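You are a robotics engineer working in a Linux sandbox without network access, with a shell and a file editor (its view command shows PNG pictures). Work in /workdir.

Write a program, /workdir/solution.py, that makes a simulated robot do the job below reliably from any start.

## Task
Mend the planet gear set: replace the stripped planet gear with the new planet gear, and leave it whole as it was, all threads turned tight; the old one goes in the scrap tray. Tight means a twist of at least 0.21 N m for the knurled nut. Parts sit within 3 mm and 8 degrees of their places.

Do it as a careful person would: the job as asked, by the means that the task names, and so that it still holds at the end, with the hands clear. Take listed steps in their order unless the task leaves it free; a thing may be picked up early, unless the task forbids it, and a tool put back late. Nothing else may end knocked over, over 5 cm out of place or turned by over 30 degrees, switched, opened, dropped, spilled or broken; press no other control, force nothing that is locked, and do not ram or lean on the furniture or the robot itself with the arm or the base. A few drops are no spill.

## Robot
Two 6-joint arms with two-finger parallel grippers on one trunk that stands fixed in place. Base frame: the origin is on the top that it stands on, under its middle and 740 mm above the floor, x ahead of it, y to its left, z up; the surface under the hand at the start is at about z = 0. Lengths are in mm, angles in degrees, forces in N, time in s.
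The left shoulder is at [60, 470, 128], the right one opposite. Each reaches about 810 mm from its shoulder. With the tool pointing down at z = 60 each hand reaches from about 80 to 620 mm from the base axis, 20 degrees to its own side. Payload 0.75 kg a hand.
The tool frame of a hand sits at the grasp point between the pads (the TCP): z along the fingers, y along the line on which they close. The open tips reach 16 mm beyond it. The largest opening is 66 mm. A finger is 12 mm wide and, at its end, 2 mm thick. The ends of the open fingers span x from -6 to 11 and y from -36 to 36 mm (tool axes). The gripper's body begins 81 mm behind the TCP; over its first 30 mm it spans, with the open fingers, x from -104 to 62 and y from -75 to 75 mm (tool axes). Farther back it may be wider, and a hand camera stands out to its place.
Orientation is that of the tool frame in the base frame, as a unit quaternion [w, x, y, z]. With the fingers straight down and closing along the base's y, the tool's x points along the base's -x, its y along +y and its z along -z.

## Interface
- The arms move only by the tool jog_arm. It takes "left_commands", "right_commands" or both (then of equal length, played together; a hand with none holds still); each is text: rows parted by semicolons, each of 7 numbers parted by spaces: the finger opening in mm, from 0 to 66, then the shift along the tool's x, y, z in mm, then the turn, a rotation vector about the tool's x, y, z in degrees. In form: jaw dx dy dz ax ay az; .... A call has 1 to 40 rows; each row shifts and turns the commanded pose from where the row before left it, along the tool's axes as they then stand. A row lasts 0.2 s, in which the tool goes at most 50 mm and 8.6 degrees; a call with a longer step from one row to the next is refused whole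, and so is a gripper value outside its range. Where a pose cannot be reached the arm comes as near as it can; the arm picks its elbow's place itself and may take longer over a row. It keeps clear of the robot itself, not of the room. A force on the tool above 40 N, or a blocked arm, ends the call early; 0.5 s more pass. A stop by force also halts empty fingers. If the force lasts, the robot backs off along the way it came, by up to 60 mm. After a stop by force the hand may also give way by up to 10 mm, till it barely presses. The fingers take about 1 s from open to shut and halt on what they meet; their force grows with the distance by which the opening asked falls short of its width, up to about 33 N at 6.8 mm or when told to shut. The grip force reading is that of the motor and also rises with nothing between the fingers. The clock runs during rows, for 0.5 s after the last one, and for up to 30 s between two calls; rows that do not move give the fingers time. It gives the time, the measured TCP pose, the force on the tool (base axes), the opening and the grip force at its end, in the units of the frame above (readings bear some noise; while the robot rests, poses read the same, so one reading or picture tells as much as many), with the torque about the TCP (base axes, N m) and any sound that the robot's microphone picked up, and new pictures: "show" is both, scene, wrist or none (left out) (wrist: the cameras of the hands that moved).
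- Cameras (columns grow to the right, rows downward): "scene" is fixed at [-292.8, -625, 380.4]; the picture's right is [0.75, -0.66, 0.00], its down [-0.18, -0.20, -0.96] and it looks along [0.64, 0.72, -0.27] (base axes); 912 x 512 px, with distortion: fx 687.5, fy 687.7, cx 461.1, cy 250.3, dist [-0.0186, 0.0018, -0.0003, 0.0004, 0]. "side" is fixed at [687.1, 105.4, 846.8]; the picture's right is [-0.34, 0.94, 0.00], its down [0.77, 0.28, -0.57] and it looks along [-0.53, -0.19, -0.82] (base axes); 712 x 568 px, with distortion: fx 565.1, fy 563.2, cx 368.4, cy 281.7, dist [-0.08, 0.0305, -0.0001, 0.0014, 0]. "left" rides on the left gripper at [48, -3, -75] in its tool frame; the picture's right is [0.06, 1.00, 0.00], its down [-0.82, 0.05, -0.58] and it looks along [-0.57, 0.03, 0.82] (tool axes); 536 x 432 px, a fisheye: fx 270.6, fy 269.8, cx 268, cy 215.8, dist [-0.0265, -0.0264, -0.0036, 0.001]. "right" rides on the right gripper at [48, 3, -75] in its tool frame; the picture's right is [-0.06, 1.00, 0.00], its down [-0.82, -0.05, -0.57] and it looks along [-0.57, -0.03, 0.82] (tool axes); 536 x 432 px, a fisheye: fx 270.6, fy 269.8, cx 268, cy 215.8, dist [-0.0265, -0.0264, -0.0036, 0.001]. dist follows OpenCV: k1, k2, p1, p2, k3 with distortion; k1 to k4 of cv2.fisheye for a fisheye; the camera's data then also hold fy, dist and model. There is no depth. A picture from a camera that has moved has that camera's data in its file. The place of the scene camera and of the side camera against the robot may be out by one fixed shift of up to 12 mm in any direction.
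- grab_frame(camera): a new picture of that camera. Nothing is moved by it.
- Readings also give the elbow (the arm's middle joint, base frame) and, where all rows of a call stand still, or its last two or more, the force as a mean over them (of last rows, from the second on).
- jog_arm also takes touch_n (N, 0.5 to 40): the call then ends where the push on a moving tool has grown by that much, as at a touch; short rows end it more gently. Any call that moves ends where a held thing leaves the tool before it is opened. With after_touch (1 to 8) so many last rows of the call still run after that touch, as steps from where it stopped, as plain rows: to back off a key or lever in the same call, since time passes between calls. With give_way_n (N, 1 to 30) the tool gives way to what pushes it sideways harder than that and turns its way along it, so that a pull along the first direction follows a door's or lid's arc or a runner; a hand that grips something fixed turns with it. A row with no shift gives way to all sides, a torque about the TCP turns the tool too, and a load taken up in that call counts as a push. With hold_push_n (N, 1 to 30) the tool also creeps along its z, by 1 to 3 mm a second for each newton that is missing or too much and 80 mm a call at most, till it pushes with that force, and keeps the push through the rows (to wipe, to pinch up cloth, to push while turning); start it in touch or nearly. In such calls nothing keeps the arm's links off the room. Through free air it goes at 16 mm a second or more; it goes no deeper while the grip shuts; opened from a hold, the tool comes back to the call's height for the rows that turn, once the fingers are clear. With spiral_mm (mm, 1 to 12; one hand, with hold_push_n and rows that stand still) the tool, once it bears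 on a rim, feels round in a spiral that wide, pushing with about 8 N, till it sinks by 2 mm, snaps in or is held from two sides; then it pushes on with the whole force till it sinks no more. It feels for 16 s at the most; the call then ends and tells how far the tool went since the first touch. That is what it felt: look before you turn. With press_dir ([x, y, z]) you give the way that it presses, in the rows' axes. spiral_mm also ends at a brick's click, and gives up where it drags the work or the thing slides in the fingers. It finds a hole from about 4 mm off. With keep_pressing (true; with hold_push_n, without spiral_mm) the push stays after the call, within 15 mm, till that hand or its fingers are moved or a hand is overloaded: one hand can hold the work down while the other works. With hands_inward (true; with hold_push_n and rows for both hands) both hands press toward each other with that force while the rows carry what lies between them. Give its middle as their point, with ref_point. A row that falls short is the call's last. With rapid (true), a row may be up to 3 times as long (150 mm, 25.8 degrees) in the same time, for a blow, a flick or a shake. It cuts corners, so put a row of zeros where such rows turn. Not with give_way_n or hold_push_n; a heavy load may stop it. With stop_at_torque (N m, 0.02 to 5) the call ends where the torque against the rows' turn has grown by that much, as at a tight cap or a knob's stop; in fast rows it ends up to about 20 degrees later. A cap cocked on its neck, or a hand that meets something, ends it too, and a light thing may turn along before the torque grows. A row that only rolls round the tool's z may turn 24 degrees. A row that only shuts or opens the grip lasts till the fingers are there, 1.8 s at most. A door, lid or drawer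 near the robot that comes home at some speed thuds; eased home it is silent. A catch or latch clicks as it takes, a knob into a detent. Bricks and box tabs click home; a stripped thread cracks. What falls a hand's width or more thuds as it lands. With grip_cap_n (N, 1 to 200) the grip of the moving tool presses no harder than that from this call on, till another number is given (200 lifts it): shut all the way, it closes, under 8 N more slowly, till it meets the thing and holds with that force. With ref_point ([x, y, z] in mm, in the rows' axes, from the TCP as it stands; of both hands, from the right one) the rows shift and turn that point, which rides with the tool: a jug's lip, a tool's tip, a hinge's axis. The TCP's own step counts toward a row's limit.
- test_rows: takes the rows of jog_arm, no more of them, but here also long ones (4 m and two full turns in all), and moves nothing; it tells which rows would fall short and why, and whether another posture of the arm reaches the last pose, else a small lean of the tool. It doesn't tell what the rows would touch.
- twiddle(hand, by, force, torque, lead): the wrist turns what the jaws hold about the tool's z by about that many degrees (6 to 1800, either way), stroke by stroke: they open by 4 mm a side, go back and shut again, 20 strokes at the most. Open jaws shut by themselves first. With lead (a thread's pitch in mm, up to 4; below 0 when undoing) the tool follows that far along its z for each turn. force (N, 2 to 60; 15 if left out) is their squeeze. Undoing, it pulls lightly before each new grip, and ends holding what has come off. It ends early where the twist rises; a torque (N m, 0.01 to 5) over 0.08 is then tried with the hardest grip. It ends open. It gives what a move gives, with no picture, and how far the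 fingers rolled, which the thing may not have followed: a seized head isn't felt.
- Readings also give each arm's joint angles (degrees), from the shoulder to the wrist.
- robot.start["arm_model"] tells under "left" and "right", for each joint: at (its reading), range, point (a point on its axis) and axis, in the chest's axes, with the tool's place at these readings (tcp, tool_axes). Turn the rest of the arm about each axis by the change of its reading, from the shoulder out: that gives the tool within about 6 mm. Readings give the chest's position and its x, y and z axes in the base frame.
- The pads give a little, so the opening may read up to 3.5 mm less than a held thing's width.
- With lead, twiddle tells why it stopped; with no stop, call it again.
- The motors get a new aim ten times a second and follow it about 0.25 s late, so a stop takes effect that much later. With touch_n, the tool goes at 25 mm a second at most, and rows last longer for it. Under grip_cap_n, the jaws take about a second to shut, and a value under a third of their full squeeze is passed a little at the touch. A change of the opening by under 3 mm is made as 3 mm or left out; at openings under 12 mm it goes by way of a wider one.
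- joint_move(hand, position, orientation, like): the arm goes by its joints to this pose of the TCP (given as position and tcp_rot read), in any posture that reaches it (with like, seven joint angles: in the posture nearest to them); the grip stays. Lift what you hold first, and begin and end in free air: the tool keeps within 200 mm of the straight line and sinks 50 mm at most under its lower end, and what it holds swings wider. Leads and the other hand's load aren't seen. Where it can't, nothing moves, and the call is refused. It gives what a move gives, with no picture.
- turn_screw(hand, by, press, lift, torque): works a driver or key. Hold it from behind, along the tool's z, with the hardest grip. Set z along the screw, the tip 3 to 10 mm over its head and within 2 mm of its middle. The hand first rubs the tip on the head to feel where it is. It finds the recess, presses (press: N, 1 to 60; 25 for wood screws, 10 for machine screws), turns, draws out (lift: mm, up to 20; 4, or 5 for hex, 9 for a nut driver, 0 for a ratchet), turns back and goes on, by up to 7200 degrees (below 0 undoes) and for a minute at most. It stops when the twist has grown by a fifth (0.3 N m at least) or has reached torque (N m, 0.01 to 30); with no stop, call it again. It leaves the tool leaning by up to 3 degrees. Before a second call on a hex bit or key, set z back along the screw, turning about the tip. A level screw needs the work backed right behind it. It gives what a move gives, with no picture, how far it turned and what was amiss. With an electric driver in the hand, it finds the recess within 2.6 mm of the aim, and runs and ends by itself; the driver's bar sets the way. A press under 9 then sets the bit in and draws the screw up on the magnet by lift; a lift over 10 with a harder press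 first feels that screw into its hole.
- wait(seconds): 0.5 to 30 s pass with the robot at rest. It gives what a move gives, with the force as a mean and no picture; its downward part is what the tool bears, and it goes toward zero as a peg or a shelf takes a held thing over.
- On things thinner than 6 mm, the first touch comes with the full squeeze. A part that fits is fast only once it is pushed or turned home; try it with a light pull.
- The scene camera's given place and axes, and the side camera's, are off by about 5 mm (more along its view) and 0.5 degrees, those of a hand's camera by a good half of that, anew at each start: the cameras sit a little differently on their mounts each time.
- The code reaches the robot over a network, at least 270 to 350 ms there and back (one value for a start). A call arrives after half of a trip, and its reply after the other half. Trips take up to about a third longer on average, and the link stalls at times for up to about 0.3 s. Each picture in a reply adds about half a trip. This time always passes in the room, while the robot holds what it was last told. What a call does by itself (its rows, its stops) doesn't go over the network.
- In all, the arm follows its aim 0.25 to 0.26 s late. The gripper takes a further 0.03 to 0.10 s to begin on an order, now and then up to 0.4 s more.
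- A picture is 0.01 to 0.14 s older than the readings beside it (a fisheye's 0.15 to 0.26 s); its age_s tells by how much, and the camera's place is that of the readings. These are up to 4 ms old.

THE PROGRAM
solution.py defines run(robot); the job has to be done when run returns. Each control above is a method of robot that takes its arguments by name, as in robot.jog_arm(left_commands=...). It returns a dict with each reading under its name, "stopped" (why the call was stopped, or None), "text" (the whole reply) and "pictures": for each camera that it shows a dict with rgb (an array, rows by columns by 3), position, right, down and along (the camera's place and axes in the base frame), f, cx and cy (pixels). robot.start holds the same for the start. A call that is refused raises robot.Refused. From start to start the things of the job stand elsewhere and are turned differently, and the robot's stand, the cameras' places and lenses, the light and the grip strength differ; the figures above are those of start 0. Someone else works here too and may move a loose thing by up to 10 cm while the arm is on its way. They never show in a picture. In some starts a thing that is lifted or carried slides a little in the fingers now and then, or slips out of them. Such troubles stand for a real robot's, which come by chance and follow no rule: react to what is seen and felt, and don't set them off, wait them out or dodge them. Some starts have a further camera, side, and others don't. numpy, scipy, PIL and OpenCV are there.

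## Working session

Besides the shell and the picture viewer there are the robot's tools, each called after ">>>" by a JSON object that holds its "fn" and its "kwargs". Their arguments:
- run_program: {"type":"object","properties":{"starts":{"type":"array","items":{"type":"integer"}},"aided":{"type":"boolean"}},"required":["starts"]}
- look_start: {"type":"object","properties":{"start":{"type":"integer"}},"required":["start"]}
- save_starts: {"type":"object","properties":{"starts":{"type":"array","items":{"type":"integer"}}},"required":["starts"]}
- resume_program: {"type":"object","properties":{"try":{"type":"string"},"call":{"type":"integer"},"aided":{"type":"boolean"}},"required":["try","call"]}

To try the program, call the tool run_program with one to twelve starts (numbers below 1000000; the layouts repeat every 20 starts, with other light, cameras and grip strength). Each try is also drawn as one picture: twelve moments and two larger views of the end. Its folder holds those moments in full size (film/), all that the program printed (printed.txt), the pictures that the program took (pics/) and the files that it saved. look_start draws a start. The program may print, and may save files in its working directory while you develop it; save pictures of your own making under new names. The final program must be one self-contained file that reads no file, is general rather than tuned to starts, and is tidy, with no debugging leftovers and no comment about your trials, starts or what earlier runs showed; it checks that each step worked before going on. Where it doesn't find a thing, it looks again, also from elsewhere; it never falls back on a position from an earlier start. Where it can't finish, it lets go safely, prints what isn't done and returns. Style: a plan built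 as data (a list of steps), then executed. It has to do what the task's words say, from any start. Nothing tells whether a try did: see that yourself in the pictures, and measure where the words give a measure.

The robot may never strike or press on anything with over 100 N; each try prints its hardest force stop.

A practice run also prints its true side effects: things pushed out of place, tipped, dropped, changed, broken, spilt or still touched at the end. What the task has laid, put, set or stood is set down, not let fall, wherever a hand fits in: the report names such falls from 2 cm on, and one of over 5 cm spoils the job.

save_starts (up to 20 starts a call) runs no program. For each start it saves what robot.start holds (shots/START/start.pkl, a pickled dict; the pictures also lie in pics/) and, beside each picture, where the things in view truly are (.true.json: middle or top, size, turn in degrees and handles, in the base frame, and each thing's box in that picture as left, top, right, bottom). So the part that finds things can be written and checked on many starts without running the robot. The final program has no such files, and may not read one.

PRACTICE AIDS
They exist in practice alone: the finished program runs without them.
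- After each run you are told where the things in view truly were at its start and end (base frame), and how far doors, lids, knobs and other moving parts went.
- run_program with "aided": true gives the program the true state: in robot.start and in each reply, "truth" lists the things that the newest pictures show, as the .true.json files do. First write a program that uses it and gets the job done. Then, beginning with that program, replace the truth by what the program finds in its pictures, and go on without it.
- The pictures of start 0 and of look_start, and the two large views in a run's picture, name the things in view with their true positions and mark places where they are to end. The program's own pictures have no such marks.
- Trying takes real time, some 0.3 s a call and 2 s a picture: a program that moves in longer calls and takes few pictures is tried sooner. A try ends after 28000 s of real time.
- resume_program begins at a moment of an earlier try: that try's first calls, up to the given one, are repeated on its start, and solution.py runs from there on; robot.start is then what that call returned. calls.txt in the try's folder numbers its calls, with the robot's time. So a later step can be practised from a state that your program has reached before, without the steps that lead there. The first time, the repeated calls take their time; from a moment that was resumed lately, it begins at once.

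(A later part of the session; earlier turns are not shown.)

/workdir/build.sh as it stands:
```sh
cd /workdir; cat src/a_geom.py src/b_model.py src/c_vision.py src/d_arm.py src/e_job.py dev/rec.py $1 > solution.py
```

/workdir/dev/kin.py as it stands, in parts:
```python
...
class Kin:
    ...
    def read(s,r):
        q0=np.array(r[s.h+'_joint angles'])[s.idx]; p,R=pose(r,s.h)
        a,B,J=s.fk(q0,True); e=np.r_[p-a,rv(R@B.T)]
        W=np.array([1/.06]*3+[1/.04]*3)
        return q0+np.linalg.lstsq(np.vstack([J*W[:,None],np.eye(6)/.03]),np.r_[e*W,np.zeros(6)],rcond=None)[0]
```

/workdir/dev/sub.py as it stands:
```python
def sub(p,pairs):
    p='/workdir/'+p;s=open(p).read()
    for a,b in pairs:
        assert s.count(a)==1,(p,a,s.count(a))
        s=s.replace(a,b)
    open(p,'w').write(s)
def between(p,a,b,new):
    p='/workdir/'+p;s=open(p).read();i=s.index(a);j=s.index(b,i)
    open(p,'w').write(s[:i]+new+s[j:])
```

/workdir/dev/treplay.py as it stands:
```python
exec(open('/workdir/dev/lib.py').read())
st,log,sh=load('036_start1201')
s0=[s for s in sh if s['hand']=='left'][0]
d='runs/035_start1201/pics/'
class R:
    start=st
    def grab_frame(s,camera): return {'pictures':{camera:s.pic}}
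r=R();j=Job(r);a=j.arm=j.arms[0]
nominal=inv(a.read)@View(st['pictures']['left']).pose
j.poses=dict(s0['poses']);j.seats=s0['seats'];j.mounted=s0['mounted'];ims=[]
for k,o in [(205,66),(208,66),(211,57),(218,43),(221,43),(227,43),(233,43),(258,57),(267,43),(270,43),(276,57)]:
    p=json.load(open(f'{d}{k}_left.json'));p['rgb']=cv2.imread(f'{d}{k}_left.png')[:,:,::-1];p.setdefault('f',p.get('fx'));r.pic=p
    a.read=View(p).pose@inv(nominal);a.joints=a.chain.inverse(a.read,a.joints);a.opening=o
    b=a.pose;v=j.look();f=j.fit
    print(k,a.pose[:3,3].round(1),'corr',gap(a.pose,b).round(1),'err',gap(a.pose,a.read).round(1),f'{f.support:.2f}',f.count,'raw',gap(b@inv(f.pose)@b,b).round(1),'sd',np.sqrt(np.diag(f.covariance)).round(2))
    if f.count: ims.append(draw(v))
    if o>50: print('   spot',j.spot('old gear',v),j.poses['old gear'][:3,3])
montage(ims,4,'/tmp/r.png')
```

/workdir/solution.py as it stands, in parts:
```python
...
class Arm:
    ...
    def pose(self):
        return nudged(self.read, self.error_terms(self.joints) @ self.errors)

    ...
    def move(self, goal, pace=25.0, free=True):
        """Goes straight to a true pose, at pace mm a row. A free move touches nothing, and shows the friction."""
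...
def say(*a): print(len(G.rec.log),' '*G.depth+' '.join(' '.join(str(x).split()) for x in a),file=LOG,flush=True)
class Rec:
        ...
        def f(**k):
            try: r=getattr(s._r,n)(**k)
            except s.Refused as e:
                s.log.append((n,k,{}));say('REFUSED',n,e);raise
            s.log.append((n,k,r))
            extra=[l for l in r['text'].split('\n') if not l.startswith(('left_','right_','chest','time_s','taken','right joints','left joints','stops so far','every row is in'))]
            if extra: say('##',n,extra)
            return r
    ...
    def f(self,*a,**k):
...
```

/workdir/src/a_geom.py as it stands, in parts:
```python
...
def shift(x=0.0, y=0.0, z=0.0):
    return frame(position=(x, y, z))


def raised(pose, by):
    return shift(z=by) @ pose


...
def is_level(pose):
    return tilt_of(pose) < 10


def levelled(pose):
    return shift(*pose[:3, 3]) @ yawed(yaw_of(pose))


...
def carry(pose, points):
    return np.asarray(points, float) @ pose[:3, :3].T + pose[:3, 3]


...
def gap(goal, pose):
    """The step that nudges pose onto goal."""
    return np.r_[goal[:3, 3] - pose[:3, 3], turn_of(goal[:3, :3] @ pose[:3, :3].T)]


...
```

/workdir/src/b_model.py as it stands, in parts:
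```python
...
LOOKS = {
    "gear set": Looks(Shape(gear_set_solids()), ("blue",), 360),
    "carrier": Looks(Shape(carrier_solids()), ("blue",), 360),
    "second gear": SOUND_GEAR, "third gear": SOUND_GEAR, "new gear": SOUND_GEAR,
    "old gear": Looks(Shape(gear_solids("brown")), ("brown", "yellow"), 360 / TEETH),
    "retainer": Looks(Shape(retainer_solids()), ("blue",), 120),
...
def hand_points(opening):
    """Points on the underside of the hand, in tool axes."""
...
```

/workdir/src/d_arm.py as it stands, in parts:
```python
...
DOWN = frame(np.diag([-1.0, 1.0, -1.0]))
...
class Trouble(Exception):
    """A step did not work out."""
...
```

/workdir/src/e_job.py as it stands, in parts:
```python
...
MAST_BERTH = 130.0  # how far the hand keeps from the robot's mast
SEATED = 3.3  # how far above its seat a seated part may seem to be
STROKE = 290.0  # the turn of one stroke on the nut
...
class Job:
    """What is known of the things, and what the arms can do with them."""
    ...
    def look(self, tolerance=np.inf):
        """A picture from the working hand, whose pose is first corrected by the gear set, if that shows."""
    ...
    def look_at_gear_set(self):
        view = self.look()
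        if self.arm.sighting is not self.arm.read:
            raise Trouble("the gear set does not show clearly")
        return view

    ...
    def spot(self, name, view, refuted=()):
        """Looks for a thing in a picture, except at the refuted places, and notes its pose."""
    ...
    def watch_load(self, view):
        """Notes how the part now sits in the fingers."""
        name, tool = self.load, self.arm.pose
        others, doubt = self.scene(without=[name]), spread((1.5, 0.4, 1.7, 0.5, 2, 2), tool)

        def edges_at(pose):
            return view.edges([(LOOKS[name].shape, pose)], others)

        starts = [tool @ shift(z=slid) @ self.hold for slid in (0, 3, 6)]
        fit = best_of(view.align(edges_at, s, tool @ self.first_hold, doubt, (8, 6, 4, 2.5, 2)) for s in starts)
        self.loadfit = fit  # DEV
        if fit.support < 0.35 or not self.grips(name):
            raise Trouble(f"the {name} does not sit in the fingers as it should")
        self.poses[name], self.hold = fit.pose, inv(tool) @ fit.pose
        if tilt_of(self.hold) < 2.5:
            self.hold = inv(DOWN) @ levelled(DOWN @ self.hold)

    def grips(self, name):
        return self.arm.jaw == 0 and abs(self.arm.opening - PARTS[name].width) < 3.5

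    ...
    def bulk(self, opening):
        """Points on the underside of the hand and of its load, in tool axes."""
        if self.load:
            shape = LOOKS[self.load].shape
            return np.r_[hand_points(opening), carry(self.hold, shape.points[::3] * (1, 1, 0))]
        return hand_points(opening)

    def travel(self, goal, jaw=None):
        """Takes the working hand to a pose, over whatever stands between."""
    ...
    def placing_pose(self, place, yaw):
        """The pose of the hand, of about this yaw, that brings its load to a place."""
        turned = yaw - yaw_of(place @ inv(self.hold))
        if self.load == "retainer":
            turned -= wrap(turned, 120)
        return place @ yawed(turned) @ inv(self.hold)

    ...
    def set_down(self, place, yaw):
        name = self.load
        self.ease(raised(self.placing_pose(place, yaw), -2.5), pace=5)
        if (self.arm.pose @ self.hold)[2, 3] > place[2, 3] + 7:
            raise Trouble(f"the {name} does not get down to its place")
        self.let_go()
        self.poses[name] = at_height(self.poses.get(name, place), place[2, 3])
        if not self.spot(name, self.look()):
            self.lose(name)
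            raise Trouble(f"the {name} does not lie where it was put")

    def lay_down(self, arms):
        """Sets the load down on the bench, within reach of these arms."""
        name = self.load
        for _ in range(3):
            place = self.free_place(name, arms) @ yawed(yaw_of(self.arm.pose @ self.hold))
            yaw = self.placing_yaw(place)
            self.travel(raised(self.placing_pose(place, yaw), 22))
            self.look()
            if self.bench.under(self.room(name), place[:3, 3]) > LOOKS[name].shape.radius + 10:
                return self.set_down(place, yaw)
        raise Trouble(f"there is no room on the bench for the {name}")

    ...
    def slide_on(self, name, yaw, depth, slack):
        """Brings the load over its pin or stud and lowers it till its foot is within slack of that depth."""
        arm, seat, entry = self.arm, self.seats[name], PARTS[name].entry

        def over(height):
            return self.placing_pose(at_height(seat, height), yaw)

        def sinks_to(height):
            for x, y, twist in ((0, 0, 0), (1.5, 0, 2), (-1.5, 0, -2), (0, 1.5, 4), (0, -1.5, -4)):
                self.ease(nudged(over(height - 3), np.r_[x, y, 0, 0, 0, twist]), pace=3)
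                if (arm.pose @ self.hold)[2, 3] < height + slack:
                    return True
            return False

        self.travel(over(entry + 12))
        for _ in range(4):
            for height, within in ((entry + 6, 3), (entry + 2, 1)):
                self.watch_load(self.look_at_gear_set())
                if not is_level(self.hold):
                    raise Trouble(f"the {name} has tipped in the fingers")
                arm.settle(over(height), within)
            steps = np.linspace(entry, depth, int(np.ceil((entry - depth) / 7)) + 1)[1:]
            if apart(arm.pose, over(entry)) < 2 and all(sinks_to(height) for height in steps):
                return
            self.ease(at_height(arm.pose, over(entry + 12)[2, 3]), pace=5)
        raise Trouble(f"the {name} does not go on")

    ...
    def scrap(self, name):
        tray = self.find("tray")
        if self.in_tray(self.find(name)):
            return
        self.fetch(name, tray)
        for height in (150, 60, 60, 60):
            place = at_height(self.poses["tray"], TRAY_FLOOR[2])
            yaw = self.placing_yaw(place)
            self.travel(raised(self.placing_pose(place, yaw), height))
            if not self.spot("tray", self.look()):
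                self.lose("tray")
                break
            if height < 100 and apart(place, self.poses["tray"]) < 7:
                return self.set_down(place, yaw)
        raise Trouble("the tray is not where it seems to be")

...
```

View /tmp/r.png

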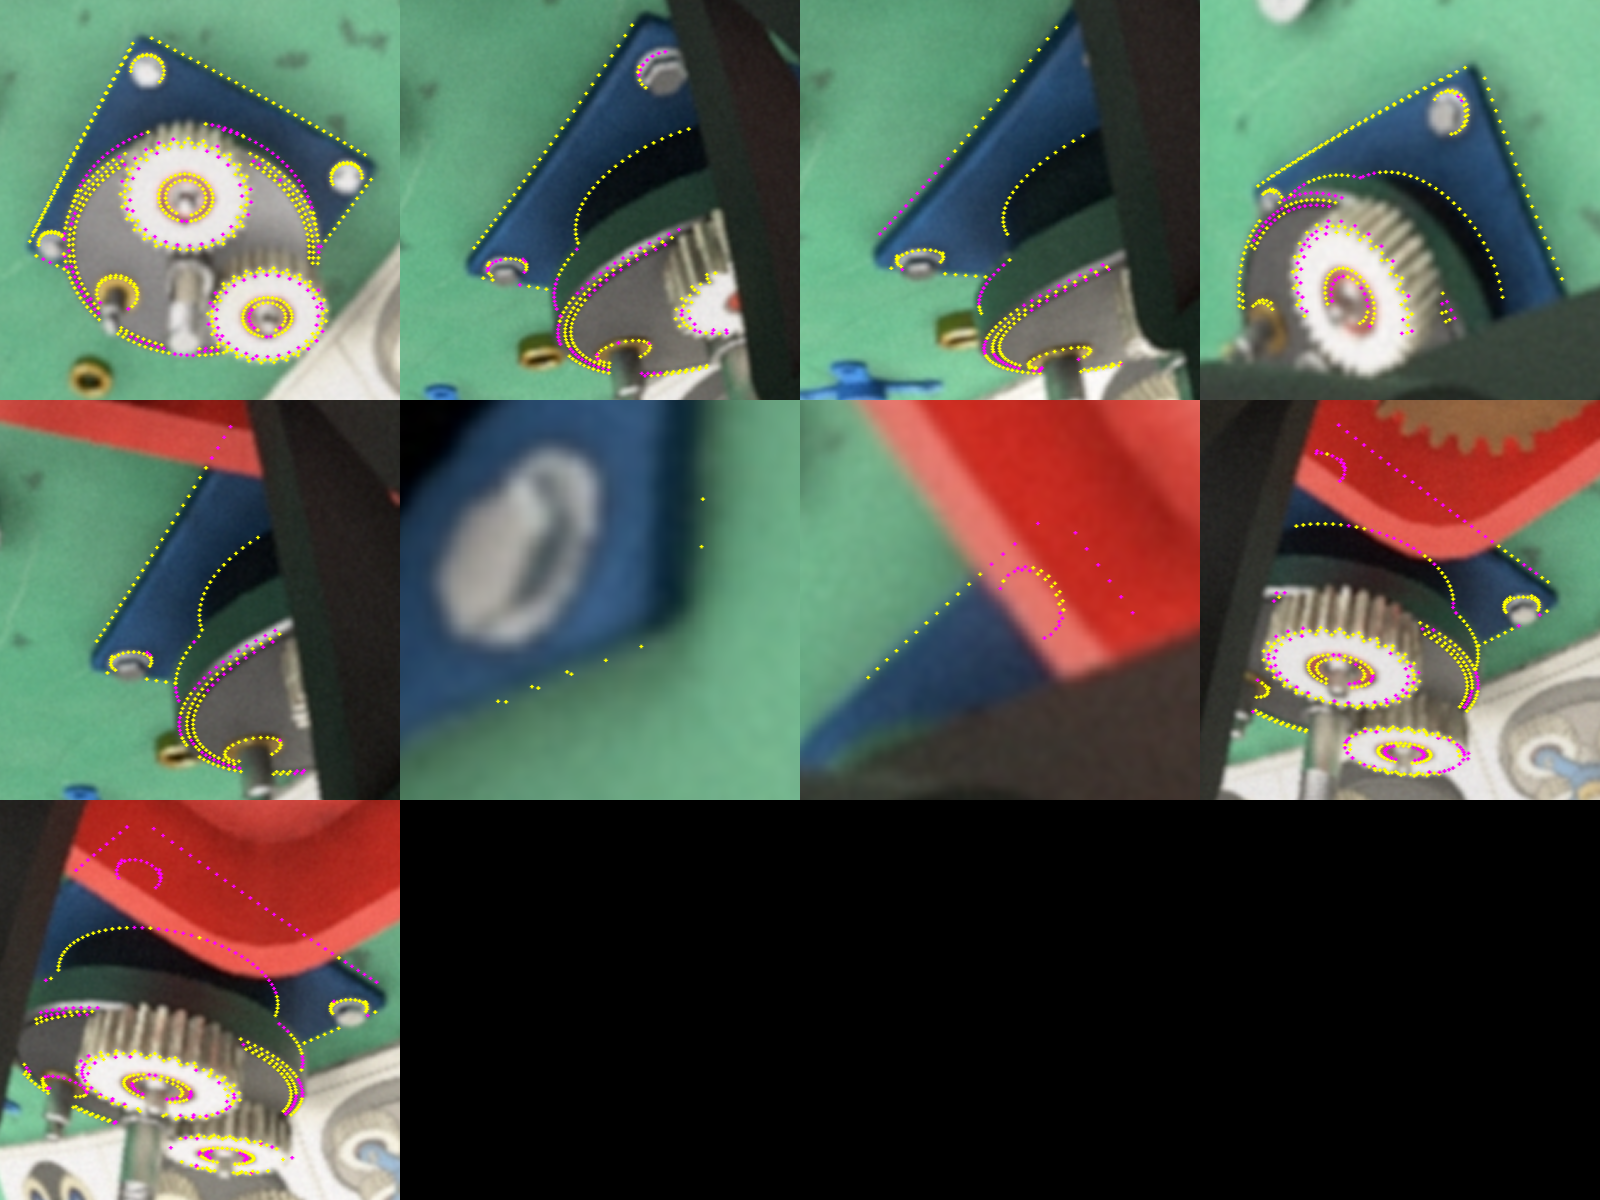

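```bash
cd /workdir && python - <<'E'
exec(open('dev/sub.py').read())
sub('src/e_job.py',[
('''        """Notes how the part now sits in the fingers."""
''','''        """Notes how the part now sits in the fingers, where it may have slid; says whether it showed there."""
'''),
('''for slid in (0, 3, 6)]''','''for slid in (0, 3, 6, 9)]'''),
('''        if fit.support < 0.35 or not self.grips(name):
            raise Trouble(f"the {name} does not sit in the fingers as it should")
''','''        if fit.support < 0.35 or not self.grips(name) or not is_level(self.first_hold):
            return False
'''),
('''            self.hold = inv(DOWN) @ levelled(DOWN @ self.hold)
''','''            self.hold = inv(DOWN) @ levelled(DOWN @ self.hold)
        return True
'''),
('''                self.watch_load(self.look_at_gear_set())
                if not is_level(self.hold):
                    raise Trouble(f"the {name} has tipped in the fingers")
''','''                if not self.watch_load(self.look_at_gear_set()) or not is_level(self.hold):
                    raise Trouble(f"the {name} does not sit squarely in the fingers")
'''),
('''            self.travel(raised(self.placing_pose(place, yaw), 22))
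            self.look()
''','''            self.travel(raised(self.placing_pose(place, yaw), 22))
            self.watch_load(self.look())
'''),
('''            if not self.spot("tray", self.look()):
''','''            view = self.look()
            self.watch_load(view)
            if not self.spot("tray", view):
'''),
('''[2, 3] > place[2, 3] + 7:''','''[2, 3] > place[2, 3] + SLIDE + 3:'''),
('''        """Points on the underside of the hand and of its load, in tool axes."""
        if self.load:
            shape = LOOKS[self.load].shape
            return np.r_[hand_points(opening), carry(self.hold, shape.points[::3] * (1, 1, 0))]
''','''        """Points on the underside of the hand and of its load, as low as that may come, in tool axes."""
        if self.load:
            foot = LOOKS[self.load].shape.points[::3] * (1, 1, 0)
            return np.r_[hand_points(opening), carry(shift(z=SLIDE) @ self.first_hold, foot)]
'''),
('''SEATED = 3.3''','''SLIDE = 10.0  # how far a part may slide down in the fingers and still be held
SEATED = 3.3'''),
])
s=open('dev/treplay.py').read()
s=s.replace("    if o>50:","""    if o==43:
        j.load='old gear';a.jaw=0;j.hold=j.first_hold=shift(2,0,19)@DOWN;print('   watch',j.watch_load(v),gap(j.hold,j.first_hold),j.loadfit.support,j.loadfit.count);j.load=None
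    if o>50:""")
open('dev/treplay.py','w').write(s)
E
python dev/treplay.py | cut -c1-100
```

```text
205 [239.5  27.7 222.1] corr [-7.3  6.1  1.8 -0.2  3.5  1.8] err [-7.3  6.1  1.8 -0.2  3.5  1.8] 0.7
   spot True [174.11   0.65   1.6 ]
208 [172.9   0.5  51.9] corr [-0.6  2.2  1.3  0.6  0.6  1.4] err [-7.7  8.3  3.1  0.4  4.   3.3] 0.7
   spot True [172.94   1.58   2.66]
211 [173.3  -0.9  21.7] corr [-0.7 -0.4 -0.5 -0.  -0.1  0.4] err [-8.3  8.2  2.7  0.4  3.9  3.9] 0.7
   spot True [172.25   1.5    2.67]
218 [271.2 145.1 171.5] corr [-0.4 -0.4  0.8 -0.3  0.1  0.2] err [-8.2  5.4  3.4 -0.4  3.8  3. ] 0.7
   watch True [0.91 0.15 6.29 0.   0.   0.37] 0.6486486486486487 96
221 [273.  149.   79.5] corr [0. 0. 0. 0. 0. 0.] err [-8.5  6.3  3.6 -0.3  3.9  3.6] 0.00 0 raw [ 0.
   watch True [1.04 0.05 5.8  0.   0.   0.5 ] 0.673469387755102 99
227 [182.6   5.   54.4] corr [0.  0.2 0.1 0.2 0.1 0.2] err [-8.4  7.9  3.   0.4  4.   3.9] 0.75 164 
   watch True [ 2.86  0.03  9.42 -0.05  7.24  0.87] 0.8092105263157895 123
233 [405.6  89.2  36.2] corr [0. 0. 0. 0. 0. 0.] err [-8.8  5.8  2.9 -0.4  4.   3.6] 0.00 0 raw [-0.
   watch True [2.97 0.1  9.64 0.21 7.   0.62] 0.8366013071895425 128
258 [404.3  88.2  61.1] corr [0. 0. 0. 0. 0. 0.] err [-8.7  5.6  2.8 -0.4  4.   3.5] 1.00 10 raw [-3
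   spot True [399.45  89.12   5.11]
267 [272.2 150.3 171.8] corr [0. 0. 0. 0. 0. 0.] err [-8.2  5.4  3.5 -0.3  3.9  3.1] 0.51 25 raw [ 0
   watch True [-0.74 -0.04  0.12  0.    0.    1.32] 0.6388888888888888 92
270 [214.4  57.5  81.4] corr [ 0.3  0.1 -0.9  0.2 -0.4 -0.3] err [-8.2  7.4  2.4  0.4  3.5  3.4] 0.7
   watch True [-0.54 -0.1  -0.05  0.    0.   -0.93] 0.5664335664335665 81
276 [215.5  55.6  56.7] corr [ 0.5  0.2 -0.3  0.  -0.2 -0.2] err [-7.7  7.8  2.1  0.4  3.3  3.4] 0.6
   spot False [213.5   58.49  62.44]
```

```bash
cd /workdir && python - <<'E'
exec(open('dev/sub.py').read())
sub('src/e_job.py',[('''        self.travel(over(entry + 12))
''','''        self.travel(over(entry + 8 + SLIDE))
''')])
E
cat > dev/x_slide.py <<'E'

_shut=Job.shut_on
class SL: rng=None;turning=False
def shut_on(j,name):
    if SL.rng is None: SL.rng=np.random.default_rng(int(j.robot.start['pictures']['scene']['f']*100))
    import inspect
    if not any(f.function in ('run_down','tighten') for f in inspect.stack(0)[:4]):
        s=SL.rng.uniform(.55,1)*{'nut':6,'collar':4.5,'retainer':4}.get(name,8)
        b=j.arm.pose;j.arm.move(raised(b,s),pace=4);s=j.arm.pose[2,3]-b[2,3]
        j.poses[name]=raised(j.poses[name],s);say('SLID',name,round(s,1))
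    _shut(j,name)
Job.shut_on=shut_on
E
sh build.sh dev/x_slide.py; python -c "
import os;os.chdir('/tmp');exec(open('/workdir/solution.py').read())"
grep -h " load \[" runs/02[4-8]*/trace.txt runs/031*/trace.txt | sed 's/\[ */[/' | awk '{z=$5+0; h[int(z+0.5+10)-10]++} END{for(k in h) print k,h[k]}' | sort -n | tr '\n' ';'
```

```text
-1 5;0 217;1 167;2 29;3 6;4 6;5 2;7 2;
```

>>> {"fn": "run_program", "kwargs": {"starts": [1201,202], "aided": true}}

```text
start 1201: the program ran to its end; ended at 765 s after 389 calls; force stops 0; side effects: none; picture: runs/037_start1201/film.png
truly, at the start (base frame, mm): planet gear middle [334.0, -80.0, 53.0], turned -90.0 degrees; planet gear middle [283.0, -51.0, 53.0], turned -90.0 degrees; planet gear middle [118.0, -125.0, 7.0], turned 105.0 degrees; gear retainer middle [308.0, -80.0, 67.0], turned -90.0 degrees; brass collar middle [300.0, -80.0, 78.0], turned -90.0 degrees; knurled nut middle [300.0, -80.0, 89.0], turned -90.0 degrees; stripped planet gear middle [283.0, -110.0, 53.0], turned -90.0 degrees; scrap scrap tray top [280.0, 150.0, 4.0], turned -90.0 degrees; leaflet middle [479.0, -208.0, 133.0], turned -92.0 degrees; planet carrier middle [300.0, -80.0, 55.0], turned -90.0 degrees; scrap tray middle [280.0, 150.0, 18.0], turned -90.0 degrees
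truly, at the end (base frame, mm): planet gear middle [334.0, -81.0, 53.0], turned -91.0 degrees; planet gear middle [283.0, -51.0, 53.0], turned -91.0 degrees; planet gear middle [282.0, -109.0, 53.0], turned 118.0 degrees; gear retainer middle [309.0, -80.0, 67.0], turned -92.0 degrees; brass collar middle [300.0, -80.0, 78.0], turned -91.0 degrees; knurled nut middle [300.0, -80.0, 89.0], turned 85.0 degrees; stripped planet gear middle [282.0, 147.0, 11.0], turned -58.0 degrees; scrap scrap tray top [280.0, 150.0, 4.0], turned -90.0 degrees; scrap tray middle [280.0, 150.0, 18.0], turned -90.0 degrees; leaflet middle [479.0, -208.0, 133.0], turned -92.0 degrees; planet carrier middle [300.0, -80.0, 55.0], turned -91.0 degrees
The gear set is mended.

start 202: the program ran to its end; ended at 716 s after 362 calls; force stops 0; side effects: none; picture: runs/037_start202/film.png
truly, at the start (base frame, mm): planet gear middle [184.0, 20.0, 53.0], turned -90.0 degrees; planet gear middle [133.0, 49.0, 53.0], turned -90.0 degrees; planet gear middle [101.0, -199.0, 7.0], turned -79.0 degrees; gear retainer middle [159.0, 20.0, 67.0], turned -90.0 degrees; brass collar middle [150.0, 20.0, 78.0], turned -90.0 degrees; knurled nut middle [150.0, 20.0, 89.0], turned -90.0 degrees; stripped planet gear middle [133.0, -9.0, 53.0], turned -90.0 degrees; scrap scrap tray top [130.0, 250.0, 4.0], turned -90.0 degrees; leaflet middle [392.0, 66.0, 133.0], turned -92.0 degrees; scrap tray middle [130.0, 250.0, 18.0], turned -90.0 degrees; planet carrier middle [150.0, 20.0, 55.0], turned -90.0 degrees
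truly, at the end (base frame, mm): planet gear middle [184.0, 19.0, 53.0], turned -91.0 degrees; planet gear middle [134.0, 50.0, 53.0], turned -91.0 degrees; planet gear middle [133.0, -9.0, 53.0], turned -66.0 degrees; gear retainer middle [159.0, 20.0, 67.0], turned -91.0 degrees; brass collar middle [150.0, 20.0, 78.0], turned -92.0 degrees; knurled nut middle [150.0, 20.0, 89.0], turned 72.0 degrees; stripped planet gear middle [133.0, 248.0, 11.0], turned -152.0 degrees; scrap scrap tray top [130.0, 250.0, 4.0], turned -90.0 degrees; scrap tray middle [130.0, 250.0, 18.0], turned -90.0 degrees; leaflet middle [392.0, 66.0, 133.0], turned -92.0 degrees; planet carrier middle [150.0, 20.0, 55.0], turned -91.0 degrees
Trouble when trying to put the stripped gear in the scrap tray: the fingers did not get hold of the old gear
The gear set is mended.
```

```bash
cd /workdir && for s in 1201 202; do echo == $s; grep -A1 "SLID\| load \[" runs/037_start$s/trace.txt | grep "SLID\| load \| push" | cut -c1-150; done
```

```text
== 1201
26    SLID nut 3.9
38    SLID nut 4.7
47    SLID nut 5.3
57    SLID nut 1.9
66    SLID nut 5.9
75    SLID nut 3.2
84    SLID nut 5.7
95    SLID nut 3.5
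108   load [ 0.3 0. 3. -0. 1.2 0. ] [-112.9 -0. 19.7] 1.00 55 T[-112. -1. 24.] y-35 t1 f18
109   push r[-114.1 0.2 21. ] y105 t0.1 o28.5 g33 F[-0. -2. 13.] q0.06 miss [-1. -0.4 3.7] T[-114. -1. 6.] y-35 t0 f0
121   SLID collar 2.5
133   load [-0.4 0. 2.8 0. 0.5 -0. ] [ 0.2 -110. 18.6] 1.00 22 T[ 0. -112. 24.] y-87 t0 f18
134   push r[ 0.9 -110.9 20.4] y60 t0.3 o19.5 g33 F[-1. -2. 12.] q-0.05 miss [-0.1 -0.2 2.3] T[ 1. -112. 5.] y-87 t1 f0
147   SLID retainer 3.1
161   load [ 0.6 -0.1 3.2 0. 0.9 -4.5] [ -1.9 -206.5 18.4] 0.84 54 T[ 9. -205. 24.] y-85 t1 f17
162   push r[ -0.3 -203.8 26.3] y56 t0.0 o22.8 g33 F[-4. -2. 14.] q0.16 miss [0.2 0.5 3.6] T[ 9. -205. 7.] y-88 t0 f0
175   SLID old gear 4.4
187   load [ 0.1 0.1 3.2 0. 0.5 -0.6] [-115.9 79.9 17.9] 0.68 100 T[-117. 79. 24.] y-74 t1 f16
188   push r[-115.5 82.4 24.3] y75 t0.2 o42.9 g33 F[-3. -9. 8.] q0.02 miss [-0.2 -1.2 3.6] T[-117. 79. 7.] y-74 t0 f0
207   SLID old gear 4.1
213  load [ 0.6 0. 4.5 -0. 1.3 5.2] [-20.1 226.8 147.9] 0.66 98 T[-23. 225. 152.] y-73 t1 f144
216  load [ 0.4 0. 4.4 -0. 0.6 5.4] [-17.8 229.4 64.5] 0.74 110 T[-20. 228. 67.] y-58 t0 f60
231   SLID new gear 5.2
238   load [ 0. 0.1 4.1 -0.1 0.8 3.8] [-15.7 -28. 81.4] 0.70 98 T[-15. -28. 88.] y120 t1 f80
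240   load [ 0. 0.1 4. -0.2 0.6 3.5] [-16.4 -29.1 74. ] 0.76 105 T[-16. -29. 80.] y120 t1 f72
256   SLID retainer 2.6
262   load [-0.3 -0.2 2.7 -0. 0.7 0. ] [ 0. -0.1 112. ] 0.86 54 T[ 8. 0. 118.] y-90 t1 f111
264   load [-0.3 -0.2 2.7 -0. 0.9 -0. ] [ -0. -0.1 101.9] 0.83 53 T[ 8. 0. 108.] y-90 t1 f101
282   SLID collar 3.3
288   load [ 0.2 0.1 2.6 0. 0.1 -0. ] [ -1.5 0.3 111.6] 1.00 18 T[ -1. 0. 116.] y-88 t0 f111
290   load [ 0.4 0. 2.4 0. 0.1 -0. ] [ -0.9 -0.4 101.7] 0.95 18 T[ -1. -1. 106.] y-88 t0 f101
314   SLID nut 4.5
319   load [ 0.8 -0. 3.2 0. 0.5 -0. ] [ 1. 0.5 110.6] 0.84 63 T[ 1. 0. 115.] y93 t0 f110
321   load [ 0.7 -0. 3.3 -0. 0.3 -0. ] [ -0.4 -0.7 102.8] 0.86 65 T[ -1. -1. 107.] y94 t0 f102
== 202
28    SLID nut 5.0
37    SLID nut 6.4
46    SLID nut 6.0
55    SLID nut 5.6
64    SLID nut 3.7
73    SLID nut 3.6
82    SLID nut 5.7
91    SLID nut 3.6
104   load [ 0. -0. 2.7 -0. 1.3 0. ] [ -0.9 -117.9 18.8] 0.98 55 T[ -1. -117. 23.] y-71 t0 f17
105   push r[ 0.1 -116.4 21.5] y90 t0.1 o28.8 g33 F[-1. -2. 20.] q0.03 miss [-0.5 -1.2 4.1] T[ 0. -115. 6.] y-71 t0 f0
117   SLID collar 3.4
129   load [ 0. -0. 2.7 -0. 0.1 -0. ] [ 70.9 -109. 19.9] 1.00 23 T[ 70. -108. 23.] y-104 t0 f18
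130   push r[ 69.5 -108. 23. ] y75 t0.3 o19.3 g33 F[-1. -3. 11.] q-0.02 miss [-0.4 -0.2 4. ] T[ 69. -108. 5.] y-104 t0 f0
143   SLID retainer 4.2
157   load [ 0.3 -0.1 4.5 0. 0.5 -0.2] [ 60.4 -206.1 16.6] 0.82 47 T[ 69. -204. 20.] y-89 t1 f13
158   push r[ 62. -202.8 27.6] y60 t0.4 o22.4 g32 F[-2. -3. 22.] q-0.00 miss [0.2 0.2 5. ] T[ 69. -203. 7.] y-89 t0 f0
171   SLID old gear 8.3
182   SLID old gear 6.1
193  load [0.3 0.1 5.9 0.1 1.1 0.5] [-21.9 225.4 148.8] 0.70 105 T[-20. 226. 154.] y-152 t0 f147
196  load [ 0.5 -0.1 5.6 0. 1.3 1.1] [-20.6 229. 63.8] 0.63 94 T[-19. 229. 68.] y-153 t0 f61
211   SLID new gear 6.0
218   load [ 0.5 0.1 5.6 0.1 1. -2.3] [-16.6 -29.6 79.4] 0.77 109 T[-16. -29. 85.] y-64 t0 f78
220   load [ 0.4 -0. 5.6 0.2 0.6 -1.8] [-16.5 -29.5 72.3] 0.82 117 T[-16. -29. 78.] y-64 t0 f71
236   SLID retainer 2.2
242   load [ 0.6 -0.2 3.1 0. -0.1 -2.3] [ -0.6 -1.4 111.1] 0.80 44 T[ 8. -1. 117.] y-88 t0 f110
244   load [ 0.6 -0.1 3.1 0. 0.1 -2.4] [ -0.3 -0.2 101.9] 0.84 46 T[ 8. 0. 108.] y-89 t0 f101
262   SLID collar 4.5
268   load [ 0.4 -0. 3.6 -0. -0.2 -0. ] [ -1. -1.3 111.9] 0.89 17 T[ -1. 0. 116.] y-89 t0 f111
270   load [ 0.7 -0.1 3.1 -0. -0.2 -0. ] [ -0.8 -0.6 100.9] 0.84 16 T[ 0. 1. 104.] y-89 t1 f99
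287   SLID nut 6.3
292   load [ 0.8 -0.1 5. 0. 0.8 -0. ] [ 0. 0.7 109. ] 0.79 61 T[ 0. 1. 113.] y80 t0 f108
294   load [ 0.3 -0.2 5.7 0.1 0.5 -0. ] [ 0.3 0.1 100.8] 0.82 63 T[ 0. 0. 106.] y80 t1 f100
```

```bash
cd /workdir && cp -r src bak/src_037 && sh build.sh
```

```text
(no output)
```

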